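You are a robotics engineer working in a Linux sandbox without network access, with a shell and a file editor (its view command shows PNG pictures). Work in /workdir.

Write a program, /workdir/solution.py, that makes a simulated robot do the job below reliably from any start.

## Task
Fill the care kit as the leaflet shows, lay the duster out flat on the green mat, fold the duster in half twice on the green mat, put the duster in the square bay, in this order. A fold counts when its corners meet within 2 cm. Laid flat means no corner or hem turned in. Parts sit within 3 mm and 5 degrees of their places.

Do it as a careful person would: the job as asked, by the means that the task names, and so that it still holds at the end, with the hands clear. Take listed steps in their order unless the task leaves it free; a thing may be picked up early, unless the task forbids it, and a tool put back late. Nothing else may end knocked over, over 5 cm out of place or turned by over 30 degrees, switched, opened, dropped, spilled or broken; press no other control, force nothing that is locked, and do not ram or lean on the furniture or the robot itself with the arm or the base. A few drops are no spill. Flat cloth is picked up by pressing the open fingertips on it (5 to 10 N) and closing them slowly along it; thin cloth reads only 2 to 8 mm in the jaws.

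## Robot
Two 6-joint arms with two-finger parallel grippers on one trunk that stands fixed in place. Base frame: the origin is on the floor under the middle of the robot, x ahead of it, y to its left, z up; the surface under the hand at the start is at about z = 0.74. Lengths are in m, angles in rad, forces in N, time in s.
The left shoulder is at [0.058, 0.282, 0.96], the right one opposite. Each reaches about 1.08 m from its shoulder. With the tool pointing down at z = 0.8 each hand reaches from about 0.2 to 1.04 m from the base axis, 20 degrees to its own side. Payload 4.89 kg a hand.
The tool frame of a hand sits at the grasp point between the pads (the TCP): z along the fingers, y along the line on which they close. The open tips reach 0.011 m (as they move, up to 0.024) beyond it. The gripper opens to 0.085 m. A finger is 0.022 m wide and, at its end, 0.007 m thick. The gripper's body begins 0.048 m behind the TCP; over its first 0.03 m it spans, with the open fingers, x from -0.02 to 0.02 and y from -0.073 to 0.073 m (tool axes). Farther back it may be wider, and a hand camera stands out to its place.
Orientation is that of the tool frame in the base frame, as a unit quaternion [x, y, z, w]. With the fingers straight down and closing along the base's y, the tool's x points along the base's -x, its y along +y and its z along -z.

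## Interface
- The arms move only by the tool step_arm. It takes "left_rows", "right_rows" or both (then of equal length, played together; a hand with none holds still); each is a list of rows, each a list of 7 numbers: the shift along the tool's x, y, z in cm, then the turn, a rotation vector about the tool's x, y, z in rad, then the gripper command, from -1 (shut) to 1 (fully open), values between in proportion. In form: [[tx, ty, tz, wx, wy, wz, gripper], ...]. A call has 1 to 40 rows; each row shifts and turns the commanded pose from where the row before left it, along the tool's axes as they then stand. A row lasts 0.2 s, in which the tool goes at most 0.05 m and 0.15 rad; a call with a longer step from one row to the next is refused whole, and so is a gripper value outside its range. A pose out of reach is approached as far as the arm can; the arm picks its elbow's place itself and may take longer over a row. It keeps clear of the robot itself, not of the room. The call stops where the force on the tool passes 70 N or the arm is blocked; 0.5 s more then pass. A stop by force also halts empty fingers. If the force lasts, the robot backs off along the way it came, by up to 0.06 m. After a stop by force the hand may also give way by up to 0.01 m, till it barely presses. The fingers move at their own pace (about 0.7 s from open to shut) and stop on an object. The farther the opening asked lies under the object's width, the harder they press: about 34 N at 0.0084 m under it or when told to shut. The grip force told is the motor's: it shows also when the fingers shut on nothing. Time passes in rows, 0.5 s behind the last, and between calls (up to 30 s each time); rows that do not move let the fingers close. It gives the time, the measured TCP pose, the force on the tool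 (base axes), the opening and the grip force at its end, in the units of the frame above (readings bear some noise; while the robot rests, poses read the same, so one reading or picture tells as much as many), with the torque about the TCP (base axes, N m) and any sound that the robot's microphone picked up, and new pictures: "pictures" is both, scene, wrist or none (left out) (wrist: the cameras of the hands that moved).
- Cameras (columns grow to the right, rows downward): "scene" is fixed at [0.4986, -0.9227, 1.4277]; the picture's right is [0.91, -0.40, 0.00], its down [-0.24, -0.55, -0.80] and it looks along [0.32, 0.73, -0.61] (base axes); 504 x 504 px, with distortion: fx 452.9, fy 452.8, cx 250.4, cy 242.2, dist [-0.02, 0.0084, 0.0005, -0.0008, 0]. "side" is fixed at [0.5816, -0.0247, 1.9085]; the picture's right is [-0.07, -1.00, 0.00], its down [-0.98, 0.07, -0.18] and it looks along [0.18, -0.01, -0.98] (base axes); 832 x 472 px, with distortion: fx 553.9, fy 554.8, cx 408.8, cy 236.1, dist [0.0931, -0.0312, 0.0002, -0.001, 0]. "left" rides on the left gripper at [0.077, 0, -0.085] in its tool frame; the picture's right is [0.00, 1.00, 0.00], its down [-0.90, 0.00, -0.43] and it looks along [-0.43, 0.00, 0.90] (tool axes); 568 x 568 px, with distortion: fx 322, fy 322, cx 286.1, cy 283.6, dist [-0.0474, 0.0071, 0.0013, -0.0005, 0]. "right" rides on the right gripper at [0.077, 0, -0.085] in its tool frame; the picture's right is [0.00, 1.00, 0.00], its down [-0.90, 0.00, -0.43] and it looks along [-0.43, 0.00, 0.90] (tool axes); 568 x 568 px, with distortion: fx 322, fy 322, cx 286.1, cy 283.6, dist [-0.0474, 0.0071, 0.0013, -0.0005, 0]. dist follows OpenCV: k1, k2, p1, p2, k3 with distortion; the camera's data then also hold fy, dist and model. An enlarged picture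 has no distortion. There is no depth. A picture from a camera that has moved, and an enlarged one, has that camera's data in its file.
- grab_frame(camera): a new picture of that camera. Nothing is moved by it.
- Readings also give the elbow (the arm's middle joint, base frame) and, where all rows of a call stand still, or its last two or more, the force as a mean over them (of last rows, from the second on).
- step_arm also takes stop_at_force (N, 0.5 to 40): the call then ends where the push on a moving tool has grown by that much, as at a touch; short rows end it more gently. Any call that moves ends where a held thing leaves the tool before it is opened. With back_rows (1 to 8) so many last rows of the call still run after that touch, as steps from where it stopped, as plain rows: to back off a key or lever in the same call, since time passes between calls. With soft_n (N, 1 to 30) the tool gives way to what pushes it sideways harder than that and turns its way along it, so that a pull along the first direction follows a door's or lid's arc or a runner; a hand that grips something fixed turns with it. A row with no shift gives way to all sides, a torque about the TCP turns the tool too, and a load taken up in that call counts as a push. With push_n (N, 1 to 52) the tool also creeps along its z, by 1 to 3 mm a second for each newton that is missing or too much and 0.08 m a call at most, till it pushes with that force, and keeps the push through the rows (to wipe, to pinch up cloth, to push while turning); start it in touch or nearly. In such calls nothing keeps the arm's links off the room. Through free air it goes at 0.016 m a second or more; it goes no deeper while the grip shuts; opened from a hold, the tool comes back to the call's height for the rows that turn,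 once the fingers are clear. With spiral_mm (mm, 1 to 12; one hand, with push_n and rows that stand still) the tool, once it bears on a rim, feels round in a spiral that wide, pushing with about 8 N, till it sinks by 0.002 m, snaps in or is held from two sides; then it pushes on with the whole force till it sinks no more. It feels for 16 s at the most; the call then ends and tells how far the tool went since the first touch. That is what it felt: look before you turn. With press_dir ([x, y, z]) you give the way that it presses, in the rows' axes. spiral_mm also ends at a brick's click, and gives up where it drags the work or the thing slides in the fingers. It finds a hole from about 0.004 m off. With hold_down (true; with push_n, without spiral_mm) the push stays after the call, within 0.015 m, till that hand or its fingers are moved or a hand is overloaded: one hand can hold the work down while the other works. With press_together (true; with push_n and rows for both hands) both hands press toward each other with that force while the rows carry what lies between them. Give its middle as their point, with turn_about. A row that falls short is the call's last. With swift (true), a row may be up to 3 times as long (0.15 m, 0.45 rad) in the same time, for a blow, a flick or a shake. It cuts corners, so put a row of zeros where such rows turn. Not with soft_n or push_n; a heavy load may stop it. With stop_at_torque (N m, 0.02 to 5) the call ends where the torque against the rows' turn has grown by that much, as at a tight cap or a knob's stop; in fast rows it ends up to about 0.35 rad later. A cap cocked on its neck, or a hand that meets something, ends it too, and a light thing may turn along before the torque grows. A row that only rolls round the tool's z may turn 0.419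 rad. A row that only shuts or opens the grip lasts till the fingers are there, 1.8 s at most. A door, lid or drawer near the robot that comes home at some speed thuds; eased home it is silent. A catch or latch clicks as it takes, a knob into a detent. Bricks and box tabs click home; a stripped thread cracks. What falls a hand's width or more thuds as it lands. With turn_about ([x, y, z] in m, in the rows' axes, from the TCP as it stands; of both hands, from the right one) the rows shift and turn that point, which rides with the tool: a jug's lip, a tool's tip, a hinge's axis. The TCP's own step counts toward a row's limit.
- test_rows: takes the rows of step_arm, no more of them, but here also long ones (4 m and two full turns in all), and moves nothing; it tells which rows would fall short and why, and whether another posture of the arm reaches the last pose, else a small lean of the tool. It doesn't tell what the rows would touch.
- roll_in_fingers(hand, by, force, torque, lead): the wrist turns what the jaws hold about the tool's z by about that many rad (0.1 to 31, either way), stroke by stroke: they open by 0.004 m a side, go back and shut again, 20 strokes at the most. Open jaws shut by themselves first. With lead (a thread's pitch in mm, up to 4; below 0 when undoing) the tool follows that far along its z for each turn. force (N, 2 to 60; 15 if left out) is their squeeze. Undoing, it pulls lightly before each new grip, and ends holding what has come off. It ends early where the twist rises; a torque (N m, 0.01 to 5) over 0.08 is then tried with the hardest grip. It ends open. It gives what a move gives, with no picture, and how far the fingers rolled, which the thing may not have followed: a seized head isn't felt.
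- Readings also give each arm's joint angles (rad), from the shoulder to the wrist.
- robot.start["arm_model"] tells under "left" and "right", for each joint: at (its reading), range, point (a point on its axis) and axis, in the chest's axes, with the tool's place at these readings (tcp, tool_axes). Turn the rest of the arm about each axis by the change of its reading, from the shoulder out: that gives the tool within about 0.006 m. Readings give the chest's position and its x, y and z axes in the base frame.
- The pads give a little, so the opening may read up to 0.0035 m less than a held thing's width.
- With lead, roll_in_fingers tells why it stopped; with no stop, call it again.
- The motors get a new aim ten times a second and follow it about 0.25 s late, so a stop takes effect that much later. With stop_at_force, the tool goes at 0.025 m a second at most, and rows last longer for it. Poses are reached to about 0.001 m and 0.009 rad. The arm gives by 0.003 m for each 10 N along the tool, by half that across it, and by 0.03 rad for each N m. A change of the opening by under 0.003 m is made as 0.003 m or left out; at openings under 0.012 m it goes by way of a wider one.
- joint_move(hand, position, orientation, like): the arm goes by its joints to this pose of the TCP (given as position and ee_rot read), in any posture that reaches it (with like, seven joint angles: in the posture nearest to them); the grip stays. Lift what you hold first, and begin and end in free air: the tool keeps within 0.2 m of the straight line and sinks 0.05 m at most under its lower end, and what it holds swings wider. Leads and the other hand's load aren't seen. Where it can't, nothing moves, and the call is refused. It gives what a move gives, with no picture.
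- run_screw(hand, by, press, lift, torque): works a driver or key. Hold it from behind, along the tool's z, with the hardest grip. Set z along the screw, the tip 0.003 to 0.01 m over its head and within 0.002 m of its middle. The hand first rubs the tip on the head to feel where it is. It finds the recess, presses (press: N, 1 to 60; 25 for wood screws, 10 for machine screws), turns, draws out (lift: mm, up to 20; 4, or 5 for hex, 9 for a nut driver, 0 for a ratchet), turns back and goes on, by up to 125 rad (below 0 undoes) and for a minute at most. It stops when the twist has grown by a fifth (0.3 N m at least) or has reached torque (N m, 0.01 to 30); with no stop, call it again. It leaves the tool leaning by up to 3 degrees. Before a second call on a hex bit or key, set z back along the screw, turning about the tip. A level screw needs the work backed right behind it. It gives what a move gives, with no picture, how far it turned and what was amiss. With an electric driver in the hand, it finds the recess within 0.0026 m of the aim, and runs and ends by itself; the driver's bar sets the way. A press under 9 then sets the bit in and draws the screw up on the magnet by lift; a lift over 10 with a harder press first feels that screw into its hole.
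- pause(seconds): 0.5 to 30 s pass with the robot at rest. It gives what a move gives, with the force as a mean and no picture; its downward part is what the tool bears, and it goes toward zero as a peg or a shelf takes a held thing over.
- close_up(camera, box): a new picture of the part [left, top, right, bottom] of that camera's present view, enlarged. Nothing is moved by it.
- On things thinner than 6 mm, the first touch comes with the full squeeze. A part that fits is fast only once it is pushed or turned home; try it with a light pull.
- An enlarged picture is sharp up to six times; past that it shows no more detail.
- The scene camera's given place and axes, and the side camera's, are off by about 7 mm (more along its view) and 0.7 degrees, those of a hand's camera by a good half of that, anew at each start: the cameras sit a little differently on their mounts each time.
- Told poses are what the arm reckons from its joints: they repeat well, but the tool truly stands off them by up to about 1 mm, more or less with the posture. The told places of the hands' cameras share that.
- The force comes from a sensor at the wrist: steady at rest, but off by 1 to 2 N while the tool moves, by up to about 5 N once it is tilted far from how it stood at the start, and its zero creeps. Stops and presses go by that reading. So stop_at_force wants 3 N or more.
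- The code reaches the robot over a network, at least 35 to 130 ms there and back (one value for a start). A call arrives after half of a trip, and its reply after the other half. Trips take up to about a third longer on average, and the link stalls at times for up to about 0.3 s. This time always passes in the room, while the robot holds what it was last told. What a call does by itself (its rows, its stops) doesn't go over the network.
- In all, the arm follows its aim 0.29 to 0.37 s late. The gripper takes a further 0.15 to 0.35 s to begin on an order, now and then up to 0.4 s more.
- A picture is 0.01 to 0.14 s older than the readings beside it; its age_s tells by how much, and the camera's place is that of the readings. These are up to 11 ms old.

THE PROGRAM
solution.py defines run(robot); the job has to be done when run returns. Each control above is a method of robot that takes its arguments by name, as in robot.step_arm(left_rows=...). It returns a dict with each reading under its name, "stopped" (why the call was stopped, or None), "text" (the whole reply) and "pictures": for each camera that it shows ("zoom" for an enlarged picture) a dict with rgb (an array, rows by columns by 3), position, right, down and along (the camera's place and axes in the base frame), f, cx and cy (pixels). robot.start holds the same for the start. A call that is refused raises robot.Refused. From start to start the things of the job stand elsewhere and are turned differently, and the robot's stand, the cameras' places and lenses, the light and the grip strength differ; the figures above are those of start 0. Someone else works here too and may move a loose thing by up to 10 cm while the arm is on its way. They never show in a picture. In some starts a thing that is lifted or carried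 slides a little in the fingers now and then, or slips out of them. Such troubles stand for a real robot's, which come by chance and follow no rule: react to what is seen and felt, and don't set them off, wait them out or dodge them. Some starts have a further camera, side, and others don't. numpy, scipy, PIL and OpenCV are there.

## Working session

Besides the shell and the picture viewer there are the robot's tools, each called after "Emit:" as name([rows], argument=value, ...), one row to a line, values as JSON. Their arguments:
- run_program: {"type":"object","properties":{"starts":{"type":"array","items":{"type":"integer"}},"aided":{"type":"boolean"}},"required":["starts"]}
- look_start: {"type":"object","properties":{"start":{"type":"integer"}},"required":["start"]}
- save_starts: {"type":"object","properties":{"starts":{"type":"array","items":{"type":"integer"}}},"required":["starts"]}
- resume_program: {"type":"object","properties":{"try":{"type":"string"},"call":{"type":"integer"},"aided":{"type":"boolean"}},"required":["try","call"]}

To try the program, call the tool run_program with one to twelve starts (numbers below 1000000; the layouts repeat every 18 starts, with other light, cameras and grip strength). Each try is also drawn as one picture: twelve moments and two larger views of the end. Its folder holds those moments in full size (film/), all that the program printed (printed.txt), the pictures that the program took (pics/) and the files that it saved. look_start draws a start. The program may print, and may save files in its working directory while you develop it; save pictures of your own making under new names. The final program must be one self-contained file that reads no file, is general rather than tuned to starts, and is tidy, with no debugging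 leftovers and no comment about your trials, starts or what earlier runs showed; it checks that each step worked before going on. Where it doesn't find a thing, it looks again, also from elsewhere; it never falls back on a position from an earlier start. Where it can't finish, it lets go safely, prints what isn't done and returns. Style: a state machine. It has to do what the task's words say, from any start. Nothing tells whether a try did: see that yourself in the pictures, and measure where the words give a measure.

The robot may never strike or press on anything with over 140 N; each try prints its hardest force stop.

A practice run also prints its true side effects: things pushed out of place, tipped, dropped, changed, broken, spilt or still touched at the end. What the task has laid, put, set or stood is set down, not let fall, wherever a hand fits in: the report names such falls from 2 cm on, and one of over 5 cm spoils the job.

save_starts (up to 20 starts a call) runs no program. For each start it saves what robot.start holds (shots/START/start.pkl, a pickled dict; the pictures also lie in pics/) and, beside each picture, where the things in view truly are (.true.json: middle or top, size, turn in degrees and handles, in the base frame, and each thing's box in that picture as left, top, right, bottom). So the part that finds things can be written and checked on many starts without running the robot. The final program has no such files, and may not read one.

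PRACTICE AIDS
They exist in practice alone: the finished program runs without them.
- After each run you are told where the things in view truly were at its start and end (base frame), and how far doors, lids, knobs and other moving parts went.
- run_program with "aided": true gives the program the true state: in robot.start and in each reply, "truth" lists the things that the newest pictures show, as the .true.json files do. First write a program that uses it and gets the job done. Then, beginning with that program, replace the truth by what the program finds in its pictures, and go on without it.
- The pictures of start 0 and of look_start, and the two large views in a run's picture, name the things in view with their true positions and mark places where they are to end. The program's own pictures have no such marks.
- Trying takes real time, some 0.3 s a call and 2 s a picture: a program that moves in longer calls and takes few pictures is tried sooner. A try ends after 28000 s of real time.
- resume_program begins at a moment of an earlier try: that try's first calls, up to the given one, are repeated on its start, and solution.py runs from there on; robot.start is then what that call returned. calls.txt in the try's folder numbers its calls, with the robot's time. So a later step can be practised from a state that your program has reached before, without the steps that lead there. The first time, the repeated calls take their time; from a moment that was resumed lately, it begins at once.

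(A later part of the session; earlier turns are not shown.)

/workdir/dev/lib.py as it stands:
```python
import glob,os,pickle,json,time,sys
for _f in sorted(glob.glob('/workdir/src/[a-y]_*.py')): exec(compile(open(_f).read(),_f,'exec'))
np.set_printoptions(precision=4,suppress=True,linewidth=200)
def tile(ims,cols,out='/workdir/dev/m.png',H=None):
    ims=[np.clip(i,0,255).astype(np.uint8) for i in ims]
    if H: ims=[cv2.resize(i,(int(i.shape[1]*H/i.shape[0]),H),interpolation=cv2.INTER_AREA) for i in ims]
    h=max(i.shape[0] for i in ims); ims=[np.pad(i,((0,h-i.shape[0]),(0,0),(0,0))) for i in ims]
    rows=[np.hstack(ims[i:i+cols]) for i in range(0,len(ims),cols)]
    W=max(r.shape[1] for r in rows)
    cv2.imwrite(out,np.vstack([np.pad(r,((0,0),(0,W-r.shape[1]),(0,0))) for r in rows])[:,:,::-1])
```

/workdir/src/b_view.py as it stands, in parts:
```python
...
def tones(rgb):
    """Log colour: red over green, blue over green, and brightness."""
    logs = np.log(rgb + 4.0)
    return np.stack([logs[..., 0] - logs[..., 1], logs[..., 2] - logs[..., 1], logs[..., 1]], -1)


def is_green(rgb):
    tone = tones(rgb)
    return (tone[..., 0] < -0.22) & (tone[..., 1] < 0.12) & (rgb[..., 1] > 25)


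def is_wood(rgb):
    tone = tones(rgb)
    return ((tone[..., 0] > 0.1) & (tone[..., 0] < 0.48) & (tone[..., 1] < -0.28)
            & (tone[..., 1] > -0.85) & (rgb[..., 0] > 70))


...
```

Emit:
run_program(starts=[0,18,36,54,72,90], aided=true)

```text
start 0: the program ran to its end; ended at 180 s after 51 calls; force stops 0; side effects: none; picture: runs/012_start0/film.png
truly, at the start (base frame, m): wax tin middle [0.717, 0.124, 0.753], turned -7.0 degrees; horsehair brush middle [0.655, 0.313, 0.756], turned 100.0 degrees; balm bottle middle [0.783, 0.352, 0.779], turned 119.0 degrees; edge slicker middle [0.623, 0.407, 0.771], turned -7.0 degrees; duster middle [0.932, 0.204, 0.762], its own corners [[0.94, 0.323, 0.745], [0.909, 0.206, 0.741], [1.024, 0.117, 0.741], [0.875, 0.274, 0.76]], 20% lying open; green mat top [0.79, -0.11, 0.74], turned -90.0 degrees; square bay top [0.738, -0.42, 0.745], turned -90.0 degrees; care kit tray middle [0.78, -0.42, 0.751], turned -90.0 degrees
truly, at the end (base frame, m): wax tin middle [0.883, -0.352, 0.758], turned -8.0 degrees; horsehair brush middle [0.663, 0.279, 0.756], turned 101.0 degrees; balm bottle middle [0.879, -0.455, 0.784], turned 118.0 degrees; edge slicker middle [0.878, -0.498, 0.776], turned -10.0 degrees; duster middle [0.932, 0.204, 0.762], its own corners [[0.94, 0.323, 0.745], [0.909, 0.206, 0.741], [1.024, 0.117, 0.741], [0.875, 0.274, 0.76]], 20% lying open; green mat top [0.79, -0.11, 0.74], turned -90.0 degrees; square bay top [0.735, -0.413, 0.745], turned -92.0 degrees; care kit tray middle [0.777, -0.414, 0.751], turned -92.0 degrees; care kit leaflet middle [1.089, -0.482, 0.873], turned -103.0 degrees

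start 18: the program ran to its end; ended at 146 s after 49 calls; force stops 0; side effects: none; picture: runs/012_start18/film.png
truly, at the start (base frame, m): wax tin middle [0.717, 0.124, 0.753], turned -7.0 degrees; horsehair brush middle [0.655, 0.313, 0.756], turned 100.0 degrees; balm bottle middle [0.783, 0.352, 0.779], turned 119.0 degrees; edge slicker middle [0.623, 0.407, 0.771], turned -7.0 degrees; duster middle [0.932, 0.204, 0.762], its own corners [[0.94, 0.323, 0.745], [0.909, 0.206, 0.741], [1.024, 0.117, 0.741], [0.875, 0.274, 0.76]], 20% lying open; green mat top [0.79, -0.11, 0.74], turned -90.0 degrees; square bay top [0.738, -0.42, 0.745], turned -90.0 degrees; care kit tray middle [0.78, -0.42, 0.751], turned -90.0 degrees
truly, at the end (base frame, m): wax tin middle [0.886, -0.349, 0.758], turned -7.0 degrees; horsehair brush middle [0.885, -0.406, 0.761], turned 90.0 degrees; balm bottle middle [0.885, -0.453, 0.784], turned 118.0 degrees; edge slicker middle [0.883, -0.495, 0.776], turned -7.0 degrees; duster middle [0.932, 0.204, 0.762], its own corners [[0.94, 0.323, 0.745], [0.909, 0.206, 0.741], [1.024, 0.117, 0.741], [0.875, 0.274, 0.76]], 20% lying open; green mat top [0.79, -0.11, 0.74], turned -90.0 degrees; square bay top [0.739, -0.413, 0.745], turned -91.0 degrees; care kit tray middle [0.782, -0.414, 0.751], turned -91.0 degrees; care kit leaflet middle [1.089, -0.482, 0.873], turned -103.0 degrees
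truly, parts that move: door lever turns from 0 (shut) to 40 (open) degrees: -0 at the start, -0 to -0 on the way, -0 at the end

start 36: the program ran to its end; ended at 138 s after 48 calls; force stops 0; side effects: none; picture: runs/012_start36/film.png
truly, at the start (base frame, m): wax tin middle [0.717, 0.124, 0.753], turned -7.0 degrees; horsehair brush middle [0.655, 0.313, 0.756], turned 100.0 degrees; balm bottle middle [0.783, 0.352, 0.779], turned 119.0 degrees; edge slicker middle [0.623, 0.407, 0.771], turned -7.0 degrees; duster middle [0.932, 0.204, 0.762], its own corners [[0.94, 0.323, 0.745], [0.909, 0.206, 0.741], [1.024, 0.117, 0.741], [0.875, 0.274, 0.76]], 20% lying open; green mat top [0.79, -0.11, 0.74], turned -90.0 degrees; square bay top [0.738, -0.42, 0.745], turned -90.0 degrees; care kit tray middle [0.78, -0.42, 0.751], turned -90.0 degrees
truly, at the end (base frame, m): wax tin middle [0.887, -0.357, 0.758], turned -8.0 degrees; horsehair brush middle [0.885, -0.412, 0.767], turned 87.0 degrees; balm bottle middle [0.882, -0.459, 0.784], turned 118.0 degrees; edge slicker middle [0.881, -0.501, 0.776], turned -8.0 degrees; duster middle [0.932, 0.204, 0.762], its own corners [[0.94, 0.323, 0.745], [0.909, 0.206, 0.741], [1.024, 0.117, 0.741], [0.875, 0.274, 0.76]], 20% lying open; green mat top [0.79, -0.11, 0.74], turned -90.0 degrees; square bay top [0.739, -0.415, 0.745], turned -93.0 degrees; care kit tray middle [0.781, -0.417, 0.751], turned -93.0 degrees; care kit leaflet middle [1.089, -0.482, 0.873], turned -103.0 degrees
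truly, parts that move: door lever turns from 0 (shut) to 40 (open) degrees: -0 at the start, -0 to -0 on the way, -0 at the end

start 54: the program crashed; ended at 0 s after 0 calls; force stops 0; side effects: none; picture: runs/012_start54/film.png
truly, at the start (base frame, m): wax tin middle [0.717, 0.124, 0.753], turned -7.0 degrees; horsehair brush middle [0.655, 0.313, 0.756], turned 100.0 degrees; balm bottle middle [0.783, 0.352, 0.779], turned 119.0 degrees; edge slicker middle [0.623, 0.407, 0.771], turned -7.0 degrees; duster middle [0.932, 0.204, 0.762], its own corners [[0.94, 0.323, 0.745], [0.909, 0.206, 0.741], [1.024, 0.117, 0.741], [0.875, 0.274, 0.76]], 20% lying open; green mat top [0.79, -0.11, 0.74], turned -90.0 degrees; square bay top [0.738, -0.42, 0.745], turned -90.0 degrees
truly, at the end (base frame, m): wax tin middle [0.717, 0.124, 0.753], turned -7.0 degrees; horsehair brush middle [0.655, 0.313, 0.756], turned 100.0 degrees; balm bottle middle [0.783, 0.352, 0.779], turned 119.0 degrees; edge slicker middle [0.623, 0.407, 0.771], turned -7.0 degrees; duster middle [0.932, 0.204, 0.762], its own corners [[0.94, 0.323, 0.745], [0.909, 0.206, 0.741], [1.024, 0.117, 0.741], [0.875, 0.274, 0.76]], 20% lying open; green mat top [0.79, -0.11, 0.74], turned -90.0 degrees; square bay top [0.738, -0.42, 0.745], turned -90.0 degrees
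Traceback (most recent call last):
  File "solution.py", line 9, in run
    c=T['green mat']['top'][1]; tray=np.array(T['care kit tray']['centre'][:2])
                                              ~^^^^^^^^^^^^^^^^^
KeyError: 'care kit tray'

start 72: the program ran to its end; ended at 161 s after 52 calls; force stops 0; side effects: none; picture: runs/012_start72/film.png
truly, at the start (base frame, m): wax tin middle [0.717, 0.124, 0.753], turned -7.0 degrees; horsehair brush middle [0.655, 0.313, 0.756], turned 100.0 degrees; balm bottle middle [0.783, 0.352, 0.779], turned 119.0 degrees; edge slicker middle [0.623, 0.407, 0.771], turned -7.0 degrees; duster middle [0.932, 0.204, 0.762], its own corners [[0.94, 0.323, 0.745], [0.909, 0.206, 0.741], [1.024, 0.117, 0.741], [0.875, 0.274, 0.76]], 20% lying open; green mat top [0.79, -0.11, 0.74], turned -90.0 degrees; square bay top [0.738, -0.42, 0.745], turned -90.0 degrees; care kit tray middle [0.78, -0.42, 0.751], turned -90.0 degrees
truly, at the end (base frame, m): wax tin middle [0.88, -0.356, 0.758], turned -8.0 degrees; horsehair brush middle [0.668, 0.227, 0.756], turned -81.0 degrees; balm bottle middle [0.881, -0.459, 0.784], turned 118.0 degrees; edge slicker middle [0.88, -0.501, 0.776], turned -10.0 degrees; duster middle [0.932, 0.204, 0.762], its own corners [[0.94, 0.323, 0.745], [0.909, 0.206, 0.741], [1.024, 0.117, 0.741], [0.875, 0.274, 0.76]], 20% lying open; green mat top [0.79, -0.11, 0.74], turned -90.0 degrees; square bay top [0.735, -0.422, 0.745], turned -90.0 degrees; care kit tray middle [0.778, -0.422, 0.751], turned -90.0 degrees; care kit leaflet middle [1.089, -0.482, 0.873], turned -103.0 degrees
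truly, parts that move: door lever turns from 0 (shut) to 40 (open) degrees: -0 at the start, -0 to -0 on the way, -0 at the end

start 90: the program ran to its end; ended at 145 s after 47 calls; force stops 0; side effects: care slicker on the floor; picture: runs/012_start90/film.png
truly, at the start (base frame, m): wax tin middle [0.717, 0.124, 0.753], turned -7.0 degrees; horsehair brush middle [0.655, 0.313, 0.756], turned 100.0 degrees; balm bottle middle [0.783, 0.352, 0.779], turned 119.0 degrees; edge slicker middle [0.623, 0.407, 0.771], turned -7.0 degrees; duster middle [0.932, 0.204, 0.762], its own corners [[0.94, 0.323, 0.745], [0.909, 0.206, 0.741], [1.024, 0.117, 0.741], [0.875, 0.274, 0.76]], 20% lying open; green mat top [0.79, -0.11, 0.74], turned -90.0 degrees; square bay top [0.738, -0.42, 0.745], turned -90.0 degrees; care kit tray middle [0.78, -0.42, 0.751], turned -90.0 degrees
truly, at the end (base frame, m): wax tin middle [0.883, -0.347, 0.758], turned -12.0 degrees; horsehair brush middle [0.717, -0.16, 0.756], turned 94.0 degrees; balm bottle middle [0.884, -0.449, 0.784], turned 117.0 degrees; edge slicker middle [0.881, -1.078, 0.012], turned -12.0 degrees; duster middle [0.932, 0.204, 0.762], its own corners [[0.94, 0.323, 0.745], [0.909, 0.206, 0.741], [1.024, 0.117, 0.741], [0.875, 0.274, 0.76]], 20% lying open; green mat top [0.79, -0.11, 0.74], turned -90.0 degrees; square bay top [0.738, -0.413, 0.745], turned -90.0 degrees; care kit tray middle [0.78, -0.413, 0.751], turned -90.0 degrees; care kit leaflet middle [1.089, -0.482, 0.873], turned -103.0 degrees
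```

```bash
cd /workdir; for s in 0 18 36 72 90; do echo == $s; sed -e 's/l\[[^]]*\] F\[[^]]*\] w85.[0-9]//' -e "s/(\[\[.*) real/real/" -e "s/'size'[^]]*\],//g" -e "s/'box'[^]]*\]//g" -e "s/'name': //g" runs/012_start$s/log.txt | cut -c1-260 | grep -v '^over' | head -40; done
```

```text
== 0
grasp horsehair brush t=6.7  l[0.654, 0.313, 0.778] F[0.2, -0.3, 0.5] w32.0 r[0.7, -0.46, 0.95] F[-0.3, 0.1, -0.3] w85.2 real 11
   STOPPED stopped in row 7 (left hand): the held thing left the tool; the commanded pose is now the measured one
set t=43.2  l[0.707, -0.115, 0.778] F[-0.6, -0.6, 0.9] w24.0 r[0.699, -0.461, 0.95] F[0.2, -0.4, -0.1] w85.2 real 58
regrasp t=51.1  l[0.7, 0.19, 0.92] F[-0.3, -1.0, 0.5] w52.0 r[0.7, -0.11, 0.778] F[-0.1, -0.2, 0.3] w23.2 real 68
   truth {'horsehair brush', 'centre': [0.663, 0.279, 0.756],  'yaw': 101.0, 'tilt': 0, 'foot_top_z': [0.74, 0.772]}
down t=56.8 STOP l[0.7, 0.19, 0.92] F[-0.4, -0.1, -0.3] w52.0 r[0.887, -0.412, 0.78] F[0.2, -0.4, 1.3] w23.2 real 76
   truth {'horsehair brush', 'centre': [0.663, 0.279, 0.756],  'yaw': 101.0, 'tilt': 0, 'foot_top_z': [0.74, 0.772]} {'care kit tray', 'centre': [0.78, -0.42, 0.751],  'yaw': -90.0, 'tilt': 0, 'foot_top_z': [0.74, 0.762]}
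grasp wax tin t=63.8  l[0.717, 0.124, 0.776] F[-0.1, -0.3, 0.8] w53.6 r[0.75, -0.459, 0.92] F[0.3, -0.6, 0.1] w40.4 real 85
set t=68.5 STOP l[0.7, -0.11, 0.776] F[0.0, 0.0, 1.9] w53.6 r[0.75, -0.46, 0.921] F[0.0, -0.4, -0.2] w40.4 real 92
regrasp t=77.6  l[0.7, 0.19, 0.92] F[-1.2, -0.4, 1.0] w75.6 r[0.7, -0.111, 0.776] F[-0.2, -0.3, 2.6] w53.6 real 106
   truth {'wax tin', 'centre': [0.7, -0.109, 0.753],  'yaw': -7.0, 'tilt': 0, 'foot_top_z': [0.74, 0.766]}
down t=82.1 STOP l[0.7, 0.19, 0.92] F[-0.4, -0.8, 0.8] w75.6 r[0.883, -0.354, 0.791] F[-0.2, -2.0, -1.0] w53.6 real 121
spiral t=100.0  l[0.7, 0.19, 0.921] F[-0.4, -0.5, 0.5] w75.6 r[0.884, -0.348, 0.781] F[-6.5, 0.0, 7.3] w53.6 real 153
clock: 100.0
left_position: [0.6996, 0.1901, 0.9207]
left_ee_rot: [0.0, 1.0, -0.003, 0.001]
left_wrist_force: [-0.4, -0.5, 0.5]
left_mean force: [-0.37, -0.64, 0.62]
left_ft_torque: [0.08, -0.06, -0.01]
left_gripper_width: 0.0756
left_grasp_force: 0.1
left_joint angles: [0.145, 0.52, 0.0, 1.491, 2.012, 1.567, 0.145]
left_elbow: [0.2681, 0.383, 1.329]
right_position: [0.8843, -0.3485, 0.7811]
right
   truth {'wax tin', 'centre': [0.884, -0.347, 0.758],  'yaw': -7.0, 'tilt': 0, 'foot_top_z': [0.745, 0.771]} {'care kit tray', 'centre': [0.779, -0.411, 0.751],  'yaw': -91.0, 'tilt': 0, 'foot_top_z': [0.74, 0.762]}
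grasp edge slicker t=108.0  l[0.623, 0.408, 0.791] F[-0.1, -0.6, 1.0] w23.6 r[0.75, -0.46, 0.92] F[-0.1, -0.6, 0.0] w63.6 real 165
set t=113.4 STOP l[0.7, -0.11, 0.793] F[-0.2, -0.4, 2.2] w23.6 r[0.75, -0.46, 0.92] F[0.3, -0.7, -0.2] w63.6 real 172
regrasp t=121.7  l[0.7, 0.191, 0.92] F[-0.3, -1.2, 0.9] w44.4 r[0.7, -0.11, 0.792] F[-0.3, -0.7, 0.2] w23.6 real 181
   truth {'edge slicker', 'centre': [0.7, -0.11, 0.771],  'yaw': -10.0, 'tilt': 0, 'foot_top_z': [0.74, 0.802]}
down t=126.4 STOP l[0.7, 0.191, 0.92] F[-0.8, -0.7, 0.7] w44.4 r[0.882, -0.501, 0.808] F[-0.1, -0.4, 1.3] w23.6 real 188
spiral t=142.8 STOP l[0.7, 0.191, 0.92] F[-0.2, -0.6, 0.1] w44.4 r[0.878, -0.497, 0.796] F[0.2, -0.4, 1.4] w23.6 real 212
   STOPPED stopped in row 3 (right hand): it sank and bears again, or is held from two sides; the commanded pose is now the measured one
clock: 142.8
left_position: [0.6997, 0.1906, 0.9197]
left_ee_rot: [0.0, 1.0, 0.001, 0.0]
left_wrist_force: [-0.2, -0.6, 0.1]
left_mean force: [-0.62, -0.62, 0.43]
left_ft_torque: [0.09, -0.02, -0.01]
left_gripper_width: 0.0444
== 18
grasp horsehair brush t=6.5  l[0.654, 0.313, 0.778] F[0.0, 0.1, 0.1] w32.0 r[0.7, -0.46, 0.95] F[-0.1, -0.6, 0.1] w85.3 real 8
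set t=12.0 STOP l[0.7, -0.11, 0.778] F[-0.3, -0.3, 0.1] w32.0 r[0.7, -0.46, 0.95] F[0.0, 0.0, 0.1] w85.3 real 20
regrasp t=20.3  l[0.699, 0.191, 0.92] F[0.2, -0.1, 0.2] w51.7 r[0.7, -0.11, 0.778] F[-0.1, -0.7, 0.3] w32.0 real 37
   truth {'horsehair brush', 'centre': [0.701, -0.109, 0.756],  'yaw': 90.0, 'tilt': 0, 'foot_top_z': [0.74, 0.772]}
down t=24.9 STOP l[0.699, 0.191, 0.92] F[0.3, -0.3, -0.3] w51.7 r[0.888, -0.411, 0.795] F[0.0, -0.4, 1.0] w32.0 real 46
spiral t=31.5 STOP l[0.699, 0.191, 0.92] F[0.5, -0.5, -0.3] w51.7 r[0.884, -0.412, 0.783] F[-0.2, 0.3, 1.0] w32.0 real 57
   STOPPED stopped in row 3 (right hand): it sank and bears again, or is held from two sides; the commanded pose is now the measured one
clock: 31.5
left_position: [0.699, 0.1906, 0.9202]
left_ee_rot: [0.002, 1.0, 0.0, 0.0]
left_wrist_force: [0.5, -0.5, -0.3]
left_mean force: [0.47, -0.33, -0.36]
left_ft_torque: [0.07, 0.06, 0.0]
left_gripper_width: 0.0517
left_grasp_force: 0.0
left_joint angles: [0.147, 0.518, 0.0, 1.492, 2.011, 1.571, 0.143]
left_elbow: [0.2671, 0.382, 1.3288]
right_position: [0.8843, -0.4124, 0.7831]
right_ee_ro
   truth {'horsehair brush', 'centre': [0.885, -0.412, 0.761],  'yaw': 90.0, 'tilt': 0, 'foot_top_z': [0.745, 0.777]} {'care kit tray', 'centre': [0.781, -0.42, 0.751],  'yaw': -90.0, 'tilt': 0, 'foot_top_z': [0.74, 0.762]}
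grasp wax tin t=38.4  l[0.717, 0.124, 0.776] F[0.0, 0.1, 2.5] w53.7 r[0.75, -0.46, 0.92] F[0.6, -0.3, 0.0] w40.8 real 70
set t=43.0 STOP l[0.701, -0.11, 0.776] F[0.3, -0.2, 0.8] w53.7 r[0.75, -0.46, 0.92] F[0.1, -0.6, 0.4] w40.8 real 78
regrasp t=52.0  l[0.7, 0.189, 0.92] F[0.2, -0.2, 0.0] w75.5 r[0.7, -0.11, 0.776] F[0.2, -0.1, 2.6] w53.7 real 91
   truth {'wax tin', 'centre': [0.7, -0.11, 0.753],  'yaw': -7.0, 'tilt': 0, 'foot_top_z': [0.74, 0.766]}
down t=56.6 STOP l[0.7, 0.189, 0.921] F[0.0, 0.1, -0.3] w75.5 r[0.883, -0.354, 0.792] F[0.1, -0.4, -0.9] w53.7 real 99
spiral t=74.4  l[0.7, 0.189, 0.921] F[0.0, -0.1, -0.3] w75.5 r[0.886, -0.349, 0.781] F[-5.8, 0.0, 7.5] w53.7 real 141
clock: 74.4
left_position: [0.6999, 0.1892, 0.9209]
left_ee_rot: [-0.003, 1.0, -0.001, 0.0]
left_wrist_force: [0.0, -0.1, -0.3]
left_mean force: [0.04, 0.1, -0.18]
left_ft_torque: [0.02, -0.01, 0.0]
left_gripper_width: 0.0755
left_grasp_force: 0.0
left_joint angles: [0.147, 0.522, 0.0, 1.485, 2.007, 1.569, 0.154]
left_elbow: [0.268, 0.382, 1.3288]
right_position: [0.8856, -0.3486, 0.7812]
right_ee
   truth {'wax tin', 'centre': [0.885, -0.349, 0.758],  'yaw': -7.0, 'tilt': 0, 'foot_top_z': [0.745, 0.771]} {'care kit tray', 'centre': [0.78, -0.413, 0.751],  'yaw': -91.0, 'tilt': 0, 'foot_top_z': [0.74, 0.762]}
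grasp edge slicker t=83.4  l[0.623, 0.407, 0.79] F[-0.1, 0.1, 0.4] w23.5 r[0.75, -0.46, 0.92] F[0.2, -0.4, 0.5] w63.6 real 153
== 36
grasp horsehair brush t=6.8  l[0.655, 0.313, 0.778] F[-0.1, 0.4, -0.4] w32.0 r[0.7, -0.46, 0.95] F[-0.2, -0.4, 0.4] w85.3 real 11
set t=12.4 STOP l[0.7, -0.11, 0.778] F[-0.7, 0.0, 0.6] w32.0 r[0.7, -0.46, 0.951] F[0.1, 0.0, 0.2] w85.3 real 25
regrasp t=21.0  l[0.7, 0.19, 0.92] F[-0.2, 0.0, -0.4] w52.0 r[0.7, -0.11, 0.778] F[-0.1, 0.2, 0.2] w32.0 real 40
   truth {'horsehair brush', 'centre': [0.7, -0.11, 0.756],  'yaw': 90.0, 'tilt': 0, 'foot_top_z': [0.74, 0.772]}
down t=25.9 STOP l[0.7, 0.19, 0.92] F[0.5, -1.2, 0.1] w52.0 r[0.886, -0.412, 0.794] F[-0.1, -0.6, 0.8] w32.0 real 49
spiral t=29.2 STOP l[0.7, 0.19, 0.92] F[0.3, -0.6, 0.0] w52.0 r[0.885, -0.412, 0.787] F[-0.3, -0.3, 1.4] w32.0 real 55
   STOPPED stopped in row 3 (right hand): it sank and bears again, or is held from two sides; the commanded pose is now the measured one
clock: 29.2
left_position: [0.7002, 0.1899, 0.9204]
left_ee_rot: [0.0, 1.0, -0.001, -0.001]
left_wrist_force: [0.3, -0.6, 0.0]
left_mean force: [0.17, -1.1, 0.24]
left_ft_torque: [0.1, 0.03, 0.01]
left_gripper_width: 0.052
left_grasp_force: 0.0
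left_joint angles: [0.147, 0.522, 0.0, 1.485, 2.005, 1.569, 0.145]
left_elbow: [0.269, 0.382, 1.3282]
right_position: [0.885, -0.4117, 0.7873]
right_ee_rot
   truth {'horsehair brush', 'centre': [0.885, -0.411, 0.767],  'yaw': 90.0, 'tilt': 10, 'foot_top_z': [0.744, 0.79]} {'care kit tray', 'centre': [0.78, -0.42, 0.751],  'yaw': -90.0, 'tilt': 0, 'foot_top_z': [0.74, 0.762]}
grasp wax tin t=37.3  l[0.717, 0.124, 0.776] F[0.2, -0.2, 0.3] w53.5 r[0.752, -0.459, 0.92] F[0.1, -0.4, 0.2] w40.0 real 69
set t=41.8 STOP l[0.7, -0.11, 0.776] F[-0.3, -0.4, -0.3] w53.5 r[0.752, -0.46, 0.92] F[0.0, -0.1, -0.1] w40.0 real 77
regrasp t=51.8  l[0.7, 0.191, 0.919] F[0.6, -0.4, 0.3] w75.5 r[0.699, -0.111, 0.776] F[-0.5, 0.0, 2.9] w53.5 real 90
   truth {'wax tin', 'centre': [0.699, -0.11, 0.753],  'yaw': -8.0, 'tilt': 0, 'foot_top_z': [0.74, 0.766]}
down t=56.4 STOP l[0.7, 0.19, 0.919] F[0.0, -0.9, 0.2] w75.5 r[0.882, -0.355, 0.792] F[0.8, 0.1, -0.6] w53.5 real 101
spiral t=74.7  l[0.7, 0.191, 0.919] F[-0.2, -1.0, 0.0] w75.5 r[0.886, -0.358, 0.78] F[1.6, 5.6, 6.7] w53.5 real 134
clock: 74.7
left_position: [0.6997, 0.1907, 0.9191]
left_ee_rot: [0.0, 1.0, 0.003, 0.002]
left_wrist_force: [-0.2, -1.0, 0.0]
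left_mean force: [0.14, -0.93, 0.01]
left_ft_torque: [0.15, -0.02, 0.0]
left_gripper_width: 0.0755
left_grasp_force: 0.1
left_joint angles: [0.148, 0.522, 0.0, 1.491, 2.014, 1.576, 0.148]
left_elbow: [0.2691, 0.3822, 1.3279]
right_position: [0.8864, -0.358, 0.78]
right_ee_r
   truth {'wax tin', 'centre': [0.886, -0.356, 0.758],  'yaw': -8.0, 'tilt': 0, 'foot_top_z': [0.745, 0.771]} {'care kit tray', 'centre': [0.781, -0.417, 0.751],  'yaw': -93.0, 'tilt': 0, 'foot_top_z': [0.74, 0.762]}
grasp edge slicker t=82.8  l[0.623, 0.407, 0.79] F[0.2, 0.2, 0.5] w23.5 r[0.75, -0.46, 0.921] F[-0.1, -0.1, 0.4] w62.8 real 147
== 72
grasp horsehair brush t=5.8  l[0.655, 0.313, 0.778] F[0.5, -0.6, 0.1] w32.0 r[0.7, -0.46, 0.95] F[0.5, -0.9, 0.4] w85.3 real 10
   STOPPED stopped in row 5 (left hand): the held thing left the tool; the commanded pose is now the measured one
set t=49.5  l[0.698, -0.111, 0.774] F[0.5, 0.4, 0.5] w22.7 r[0.7, -0.46, 0.95] F[0.8, 0.7, -0.5] w85.3 real 68
regrasp t=57.4  l[0.7, 0.19, 0.921] F[0.0, -0.3, 0.3] w51.5 r[0.7, -0.11, 0.778] F[0.3, 0.6, 0.2] w23.2 real 77
   truth {'horsehair brush', 'centre': [0.668, 0.227, 0.756],  'yaw': -81.0, 'tilt': 180, 'foot_top_z': [0.74, 0.772]}
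down t=63.0  l[0.7, 0.19, 0.921] F[-0.5, -0.1, -0.2] w51.5 r[0.884, -0.411, 0.781] F[-0.3, 1.1, 3.3] w23.2 real 83
   truth {'horsehair brush', 'centre': [0.668, 0.227, 0.756],  'yaw': -81.0, 'tilt': 180, 'foot_top_z': [0.74, 0.772]} {'care kit tray', 'centre': [0.78, -0.42, 0.751],  'yaw': -90.0, 'tilt': 0, 'foot_top_z': [0.74, 0.762]}
grasp wax tin t=69.9  l[0.717, 0.125, 0.776] F[-0.2, 0.3, 0.2] w53.5 r[0.75, -0.46, 0.92] F[0.9, 0.6, -0.1] w40.5 real 95
set t=74.5 STOP l[0.699, -0.11, 0.776] F[-0.6, 0.4, -0.4] w53.5 r[0.75, -0.46, 0.92] F[0.7, -0.9, -0.2] w40.5 real 102
regrasp t=84.7  l[0.7, 0.189, 0.919] F[-0.4, 0.1, 0.1] w75.5 r[0.699, -0.11, 0.775] F[0.4, 1.1, -0.3] w53.5 real 119
   truth {'wax tin', 'centre': [0.699, -0.11, 0.753],  'yaw': -8.0, 'tilt': 0, 'foot_top_z': [0.74, 0.766]}
down t=89.3 STOP l[0.7, 0.189, 0.919] F[-0.3, 0.1, 0.2] w75.5 r[0.88, -0.354, 0.792] F[0.7, 1.1, 0.2] w53.5 real 131
spiral t=93.7 STOP l[0.7, 0.189, 0.919] F[-0.3, 0.1, 0.1] w75.5 r[0.881, -0.354, 0.78] F[0.7, 0.0, 1.3] w53.5 real 139
   STOPPED stopped in row 3 (right hand): it sank and bears again, or is held from two sides; the commanded pose is now the measured one
clock: 93.7
left_position: [0.7002, 0.1891, 0.9192]
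left_ee_rot: [0.003, 1.0, 0.002, 0.002]
left_wrist_force: [-0.3, 0.1, 0.1]
left_mean force: [-0.3, 0.04, 0.08]
left_ft_torque: [0.0, -0.06, -0.02]
left_gripper_width: 0.0755
left_grasp_force: 0.0
left_joint angles: [0.15, 0.524, 0.0, 1.489, 2.014, 1.574, 0.145]
left_elbow: [0.2691, 0.3811, 1.3279]
right_position: [0.8813, -0.3542, 0.7803]
right_e
   truth {'wax tin', 'centre': [0.881, -0.354, 0.758],  'yaw': -8.0, 'tilt': 0, 'foot_top_z': [0.745, 0.771]} {'care kit tray', 'centre': [0.779, -0.42, 0.751],  'yaw': -90.0, 'tilt': 0, 'foot_top_z': [0.74, 0.762]}
grasp edge slicker t=102.2  l[0.622, 0.408, 0.79] F[-0.1, -0.3, 0.4] w23.5 r[0.75, -0.46, 0.92] F[0.4, 0.2, -0.8] w63.5 real 150
set t=108.2 STOP l[0.7, -0.11, 0.79] F[0.0, -0.4, 1.2] w23.5 r[0.751, -0.46, 0.92] F[0.1, 0.8, 0.0] w63.5 real 159
regrasp t=116.6  l[0.7, 0.191, 0.919] F[-0.3, -0.2, 0.5] w44.5 r[0.7, -0.11, 0.79] F[0.3, 0.6, -0.1] w23.5 real 174
   truth {'edge slicker', 'centre': [0.7, -0.11, 0.771],  'yaw': -8.0, 'tilt': 0, 'foot_top_z': [0.74, 0.802]}
down t=121.8 STOP l[0.7, 0.191, 0.919] F[0.1, -0.3, 0.0] w44.5 r[0.88, -0.499, 0.807] F[0.5, -0.4, -0.1] w23.5 real 181
spiral t=127.8 STOP l[0.7, 0.191, 0.919] F[-0.5, -0.2, 0.1] w44.5 r[0.882, -0.499, 0.795] F[0.5, 0.1, 0.6] w23.5 real 189
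   STOPPED stopped in row 3 (right hand): it sank and bears again, or is held from two sides; the commanded pose is now the measured one
clock: 127.8
left_position: [0.7, 0.1906, 0.9192]
left_ee_rot: [0.002, 1.0, 0.001, 0.002]
left_wrist_force: [-0.5, -0.2, 0.1]
left_mean force: [-0.02, -0.18, 0.05]
left_ft_torque: [0.04, -0.08, -0.02]
== 90
grasp horsehair brush t=6.0  l[0.654, 0.313, 0.778] F[0.8, 0.3, -0.2] w31.9 r[0.7, -0.46, 0.95] F[0.3, 0.5, 0.1] w85.2 real 9
set t=11.4 STOP l[0.701, -0.11, 0.779] F[0.6, 0.1, 0.7] w31.9 r[0.7, -0.46, 0.95] F[0.7, 1.0, 0.2] w85.2 real 22
regrasp t=21.8  l[0.7, 0.19, 0.92] F[0.3, -0.5, -0.7] w51.6 r[0.701, -0.11, 0.778] F[0.6, 0.2, 1.0] w31.9 real 39
   truth {'horsehair brush', 'centre': [0.696, -0.109, 0.756],  'yaw': 90.0, 'tilt': 0, 'foot_top_z': [0.74, 0.772]}
   STOPPED stopped in row 7 (right hand): the held thing left the tool; the commanded pose is now the measured one
down t=40.8 STOP l[0.7, 0.19, 0.92] F[0.4, 0.2, -0.1] w51.6 r[0.884, -0.408, 0.781] F[-0.1, 0.6, 0.4] w22.8 real 65
   truth {'horsehair brush', 'centre': [0.716, -0.146, 0.756],  'yaw': 89.0, 'tilt': 0, 'foot_top_z': [0.74, 0.772]} {'care kit tray', 'centre': [0.78, -0.42, 0.751],  'yaw': -90.0, 'tilt': 0, 'foot_top_z': [0.74, 0.762]}
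grasp wax tin t=49.0  l[0.717, 0.125, 0.776] F[0.3, 0.1, 0.5] w53.5 r[0.751, -0.459, 0.92] F[-0.2, -0.2, 0.9] w40.1 real 76
set t=53.2 STOP l[0.703, -0.111, 0.798] F[-0.3, 0.8, 2.9] w55.7 r[0.751, -0.459, 0.92] F[0.2, -0.1, 0.6] w40.1 real 84
regrasp t=63.5  l[0.699, 0.188, 0.923] F[-0.1, -0.1, -0.3] w75.1 r[0.699, -0.11, 0.776] F[-0.1, -0.7, 1.1] w54.0 real 100
   truth {'wax tin', 'centre': [0.698, -0.117, 0.768],  'yaw': -5.0, 'tilt': 51, 'foot_top_z': [0.736, 0.801]}
down t=68.8 STOP l[0.699, 0.188, 0.923] F[0.2, -0.1, -0.1] w75.6 r[0.883, -0.352, 0.781] F[0.3, -0.3, 1.9] w54.0 real 111
   truth {'wax tin', 'centre': [0.883, -0.354, 0.758],  'yaw': -12.0, 'tilt': 0, 'foot_top_z': [0.745, 0.771]} {'care kit tray', 'centre': [0.78, -0.42, 0.751],  'yaw': -90.0, 'tilt': 0, 'foot_top_z': [0.74, 0.762]}
grasp edge slicker t=77.1  l[0.623, 0.408, 0.79] F[0.5, -0.1, 0.2] w23.5 r[0.75, -0.46, 0.92] F[0.6, -0.2, 0.0] w63.6 real 123
set t=82.9 STOP l[0.701, -0.11, 0.79] F[0.2, 0.0, 0.6] w23.5 r[0.75, -0.46, 0.92] F[-0.4, 0.0, 0.5] w63.6 real 134
regrasp t=91.5  l[0.699, 0.19, 0.921] F[0.0, -0.2, -0.3] w44.4 r[0.7, -0.11, 0.79] F[0.4, -0.2, 1.2] w23.5 real 148
   truth {'edge slicker', 'centre': [0.699, -0.11, 0.771],  'yaw': -8.0, 'tilt': 0, 'foot_top_z': [0.74, 0.802]}
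   STOPPED stopped in row 14 (right hand): the held thing left the tool; the commanded pose is now the measured one
down t=97.4  l[0.699, 0.189, 0.921] F[0.0, -0.3, 0.3] w44.4 r[0.882, -0.496, 0.79] F[0.3, 0.1, 1.6] w15.6 real 159
   truth {'edge slicker', 'centre': [0.881, -1.078, 0.012],  'yaw': -12.0, 'tilt': 90, 'foot_top_z': [-0.001, 0.025]} {'care kit tray', 'centre': [0.78, -0.42, 0.751],  'yaw': -90.0, 'tilt': 0, 'foot_top_z': [0.74, 0.762]}
grasp balm bottle t=105.1  l[0.783, 0.352, 0.79] F[0.2, 0.1, 0.0] w33.6 r[0.751, -0.46, 0.92] F[0.5, 0.1, 0.0] w32.4 real 169
set t=110.5 STOP l[0.701, -0.11, 0.79] F[0.1, -0.2, 0.7] w33.6 r[0.751, -0.46, 0.92] F[-0.1, -0.5, 0.5] w32.4 real 178
regrasp t=119.1  l[0.699, 0.191, 0.92] F[0.1, -0.1, -0.1] w54.5 r[0.7, -0.11, 0.79] F[-0.3, -0.2, 1.5] w33.1 real 187
   truth {'balm bottle', 'centre': [0.699, -0.11, 0.779],  'yaw': 118.0, 'tilt': 0, 'foot_top_z': [0.74, 0.818]}
down t=123.9 STOP l[0.699, 0.191, 0.92] F[0.1, 0.2, -0.4] w54.5 r[0.884, -0.456, 0.81] F[1.3, -0.7, 0.0] w33.1 real 195
spiral t=142.2  l[0.699, 0.191, 0.92] F[0.1, -0.4, -0.4] w54.5 r[0.885, -0.449, 0.8] F[-4.4, 0.8, 6.5] w33.1 real 238
clock: 142.2
left_position: [0.6986, 0.1906, 0.92]
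left_ee_rot: [0.001, 1.0, 0.001, 0.0]
left_wrist_force: [0.1, -0.4, -0.4]
left_mean force: [0.05, -0.2, -0.47]
left_ft_torque: [0.07, 0.0, -0.01]
left_gripper_width: 0.0545
left_grasp_force: 0.1
left_joint angles: [0.147, 0.518, 0.0, 1.492, 2.011, 1.573, 0.145]
left_elbow: [0.2681, 0.3821, 1.3288]
right_position: [0.8851, -0.4493, 0.7997]
right_ee
   truth {'balm bottle', 'centre': [0.884, -0.449, 0.784],  'yaw': 117.0, 'tilt': 0, 'foot_top_z': [0.745, 0.823]} {'care kit tray', 'centre': [0.78, -0.413, 0.751],  'yaw': -90.0, 'tilt': 0, 'foot_top_z': [0.74, 0.762]}
```

```bash
cd /workdir; cat > dev/v1.py <<'EOF'
exec(open('/workdir/dev/lib.py').read())
ims=[]
for d in ['010_start0','010_start3']:
    D=pickle.load(open('/workdir/runs/'+d+'/data.pkl','rb'))
    for k in ['survey0','wax tin','horsehair brush','balm bottle','edge slicker','survey1']:
        ims.append(D[k]['pic']['rgb']); print(k,np.round(D[k]['pos'],3))
tile(ims[:6]+ims[6:9],3,H=520)
EOF
python dev/v1.py
```

```text
survey0 [0.68 0.25 1.04]
wax tin [0.747 0.124 0.87 ]
horsehair brush [0.686 0.313 0.869]
balm bottle [0.813 0.352 0.87 ]
edge slicker [0.653 0.406 0.87 ]
survey1 [0.721 0.19  0.98 ]
survey0 [0.68  0.401 1.04 ]
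wax tin [0.755 0.244 0.87 ]
horsehair brush [0.675 0.254 0.869]
balm bottle [0.7   0.442 0.87 ]
edge slicker [0.787 0.354 0.87 ]
survey1 [0.72 0.34 0.98]
```

View /workdir/dev/m.png

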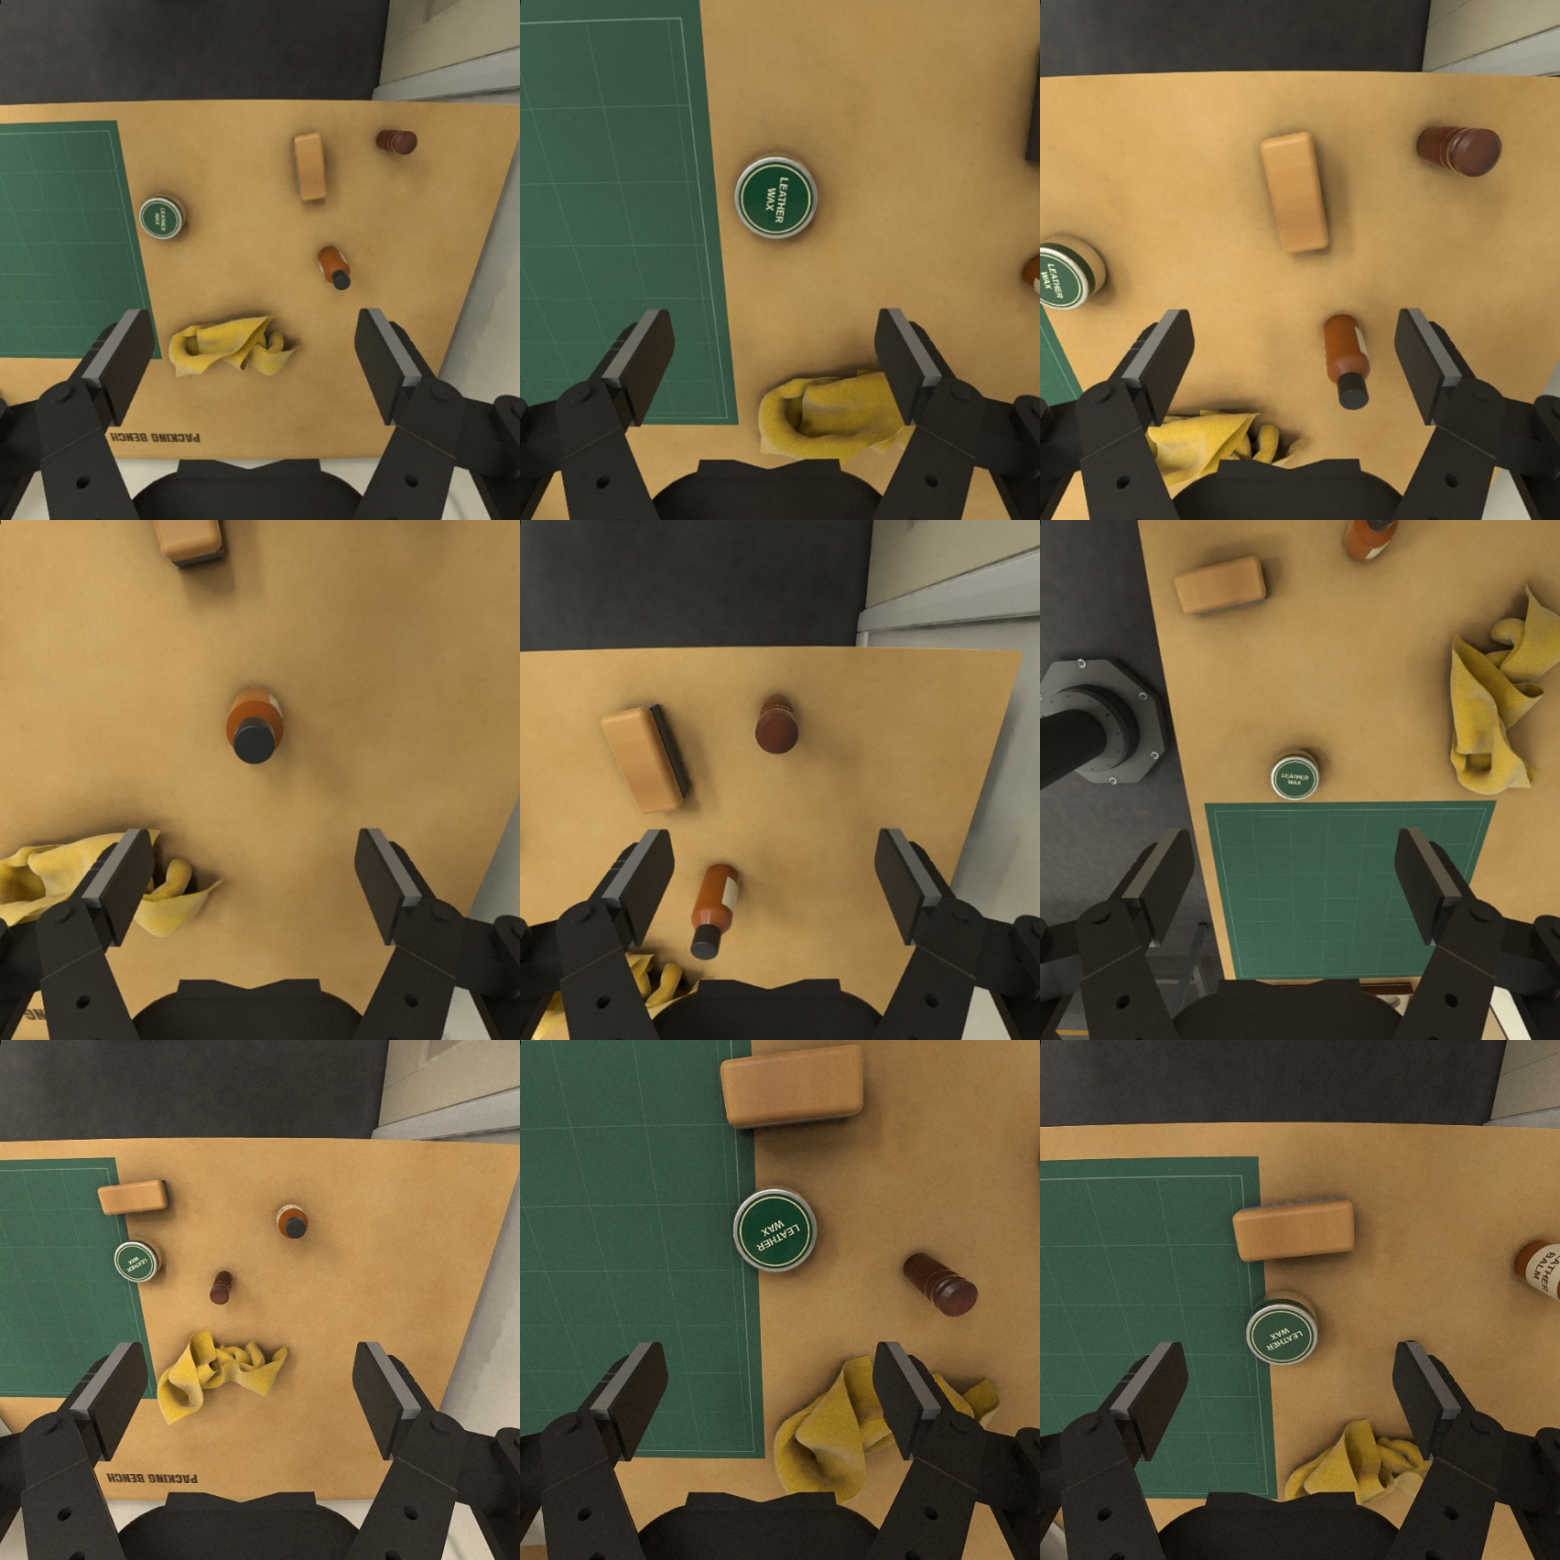

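```bash
cd /workdir; cat > dev/v2.py <<'EOF'
exec(open('/workdir/dev/lib.py').read())
ims=[]
for d in ['010_start0','010_start3','010_start8']:
    D=pickle.load(open('/workdir/runs/'+d+'/data.pkl','rb'))
    for k in ['l0','l1','l2','survey0','wax tin','horsehair brush','r0','r2','tray0','tray2']:
        rgb=D[k]['pic']['rgb'].astype(np.float32); t=tones(rgb)
        print(d,k,np.round(np.median(t[is_wood(rgb)],0),2),np.round(np.median(t[is_green(rgb)],0),2), np.round(np.median(t[440:470,60:90].reshape(-1,3),0),2))
    for k in ['survey0','horsehair brush']:
        rgb=cv2.GaussianBlur(D[k]['pic']['rgb'].astype(np.float32),(0,0),1.0); t=tones(rgb); b=np.median(t[is_wood(rgb)],0); t=t-b
        if d!='010_start0' or k=='survey0':
          ims+= [np.repeat((128+t[:400,:,0]*900)[...,None],3,2),np.repeat((128+t[:400,:,1]*500)[...,None],3,2),rgb[:400]]
tile(ims[:12],3)
EOF
python dev/v2.py
```

```text
010_start0 l0 [ 0.22 -0.51  5.02] [-0.39 -0.23  4.65] [ 0.03 -0.11  4.04]
010_start0 l1 [ 0.22 -0.51  4.98] [-0.39 -0.24  4.54] [ 0.08 -0.2   3.64]
010_start0 l2 [ 0.22 -0.51  5.02] [-0.39 -0.24  4.66] [ 0.02 -0.13  3.93]
010_start0 survey0 [ 0.22 -0.52  4.92] [-0.39 -0.24  4.61] [ 0.02 -0.11  3.87]
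010_start0 wax tin [ 0.22 -0.52  4.93] [-0.39 -0.24  4.54] [ 0.02 -0.12  3.76]
010_start0 horsehair brush [ 0.22 -0.51  5.04] [-0.37 -0.24  4.74] [ 0.04 -0.12  3.97]
010_start0 r0 [ 0.22 -0.5   5.02] [-0.39 -0.23  4.66] [ 0.05 -0.12  3.83]
010_start0 r2 [ 0.22 -0.47  5.09] [-0.39 -0.23  4.68] [ 0.03 -0.12  3.58]
010_start0 tray0 [ 0.22 -0.48  5.  ] [-0.39 -0.24  4.52] [ 0.08 -0.16  3.87]
010_start0 tray2 [ 0.21 -0.47  5.19] [-0.39 -0.23  4.69] [ 0.06 -0.13  3.91]
010_start3 l0 [ 0.26 -0.5   4.93] [-0.35 -0.22  4.6 ] [ 0.07 -0.11  3.93]
010_start3 l1 [ 0.26 -0.5   4.94] [-0.35 -0.22  4.57] [ 0.1  -0.19  3.69]
010_start3 l2 [ 0.27 -0.51  4.88] [-0.36 -0.22  4.56] [ 0.06 -0.13  3.83]
010_start3 survey0 [ 0.26 -0.5   5.01] [-0.35 -0.22  4.65] [ 0.06 -0.09  3.93]
010_start3 wax tin [ 0.27 -0.51  4.75] [-0.36 -0.22  4.47] [ 0.05 -0.13  3.66]
010_start3 horsehair brush [ 0.27 -0.51  4.78] [-0.36 -0.22  4.49] [ 0.08 -0.11  3.66]
010_start3 r0 [ 0.26 -0.51  4.92] [-0.36 -0.25  4.5 ] [ 0.09 -0.13  3.66]
010_start3 r2 [ 0.25 -0.48  4.9 ] [-0.36 -0.25  4.41] [ 0.07 -0.14  3.43]
010_start3 tray0 [ 0.25 -0.49  4.91] [-0.36 -0.25  4.38] [ 0.15 -0.22  3.56]
010_start3 tray2 [ 0.25 -0.49  5.  ] [-0.36 -0.25  4.48] [ 0.12 -0.17  3.64]
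010_start8 l0 [ 0.26 -0.48  4.69] [-0.39 -0.21  4.32] [ 0.05 -0.08  3.66]
010_start8 l1 [ 0.25 -0.48  4.76] [-0.38 -0.2   4.36] [ 0.1  -0.17  3.4 ]
010_start8 l2 [ 0.25 -0.48  4.77] [-0.39 -0.21  4.37] [ 0.05 -0.11  3.66]
010_start8 survey0 [ 0.26 -0.48  4.69] [-0.39 -0.2   4.33] [ 0.03 -0.06  3.58]
010_start8 wax tin [ 0.26 -0.49  4.66] [-0.39 -0.21  4.29] [ 0.03 -0.07  3.43]
010_start8 horsehair brush [ 0.26 -0.48  4.71] [-0.36 -0.21  4.32] [ 0.05 -0.11  3.61]
010_start8 r0 [ 0.26 -0.48  4.79] [-0.36 -0.21  4.44] [ 0.08 -0.11  3.64]
010_start8 r2 [ 0.25 -0.46  4.91] [-0.36 -0.21  4.47] [ 0.07 -0.11  3.33]
010_start8 tray0 [ 0.26 -0.48  4.85] [-0.36 -0.22  4.33] [ 0.11 -0.13  3.71]
010_start8 tray2 [ 0.25 -0.47  4.88] [-0.36 -0.22  4.36] [ 0.11 -0.13  3.56]
```

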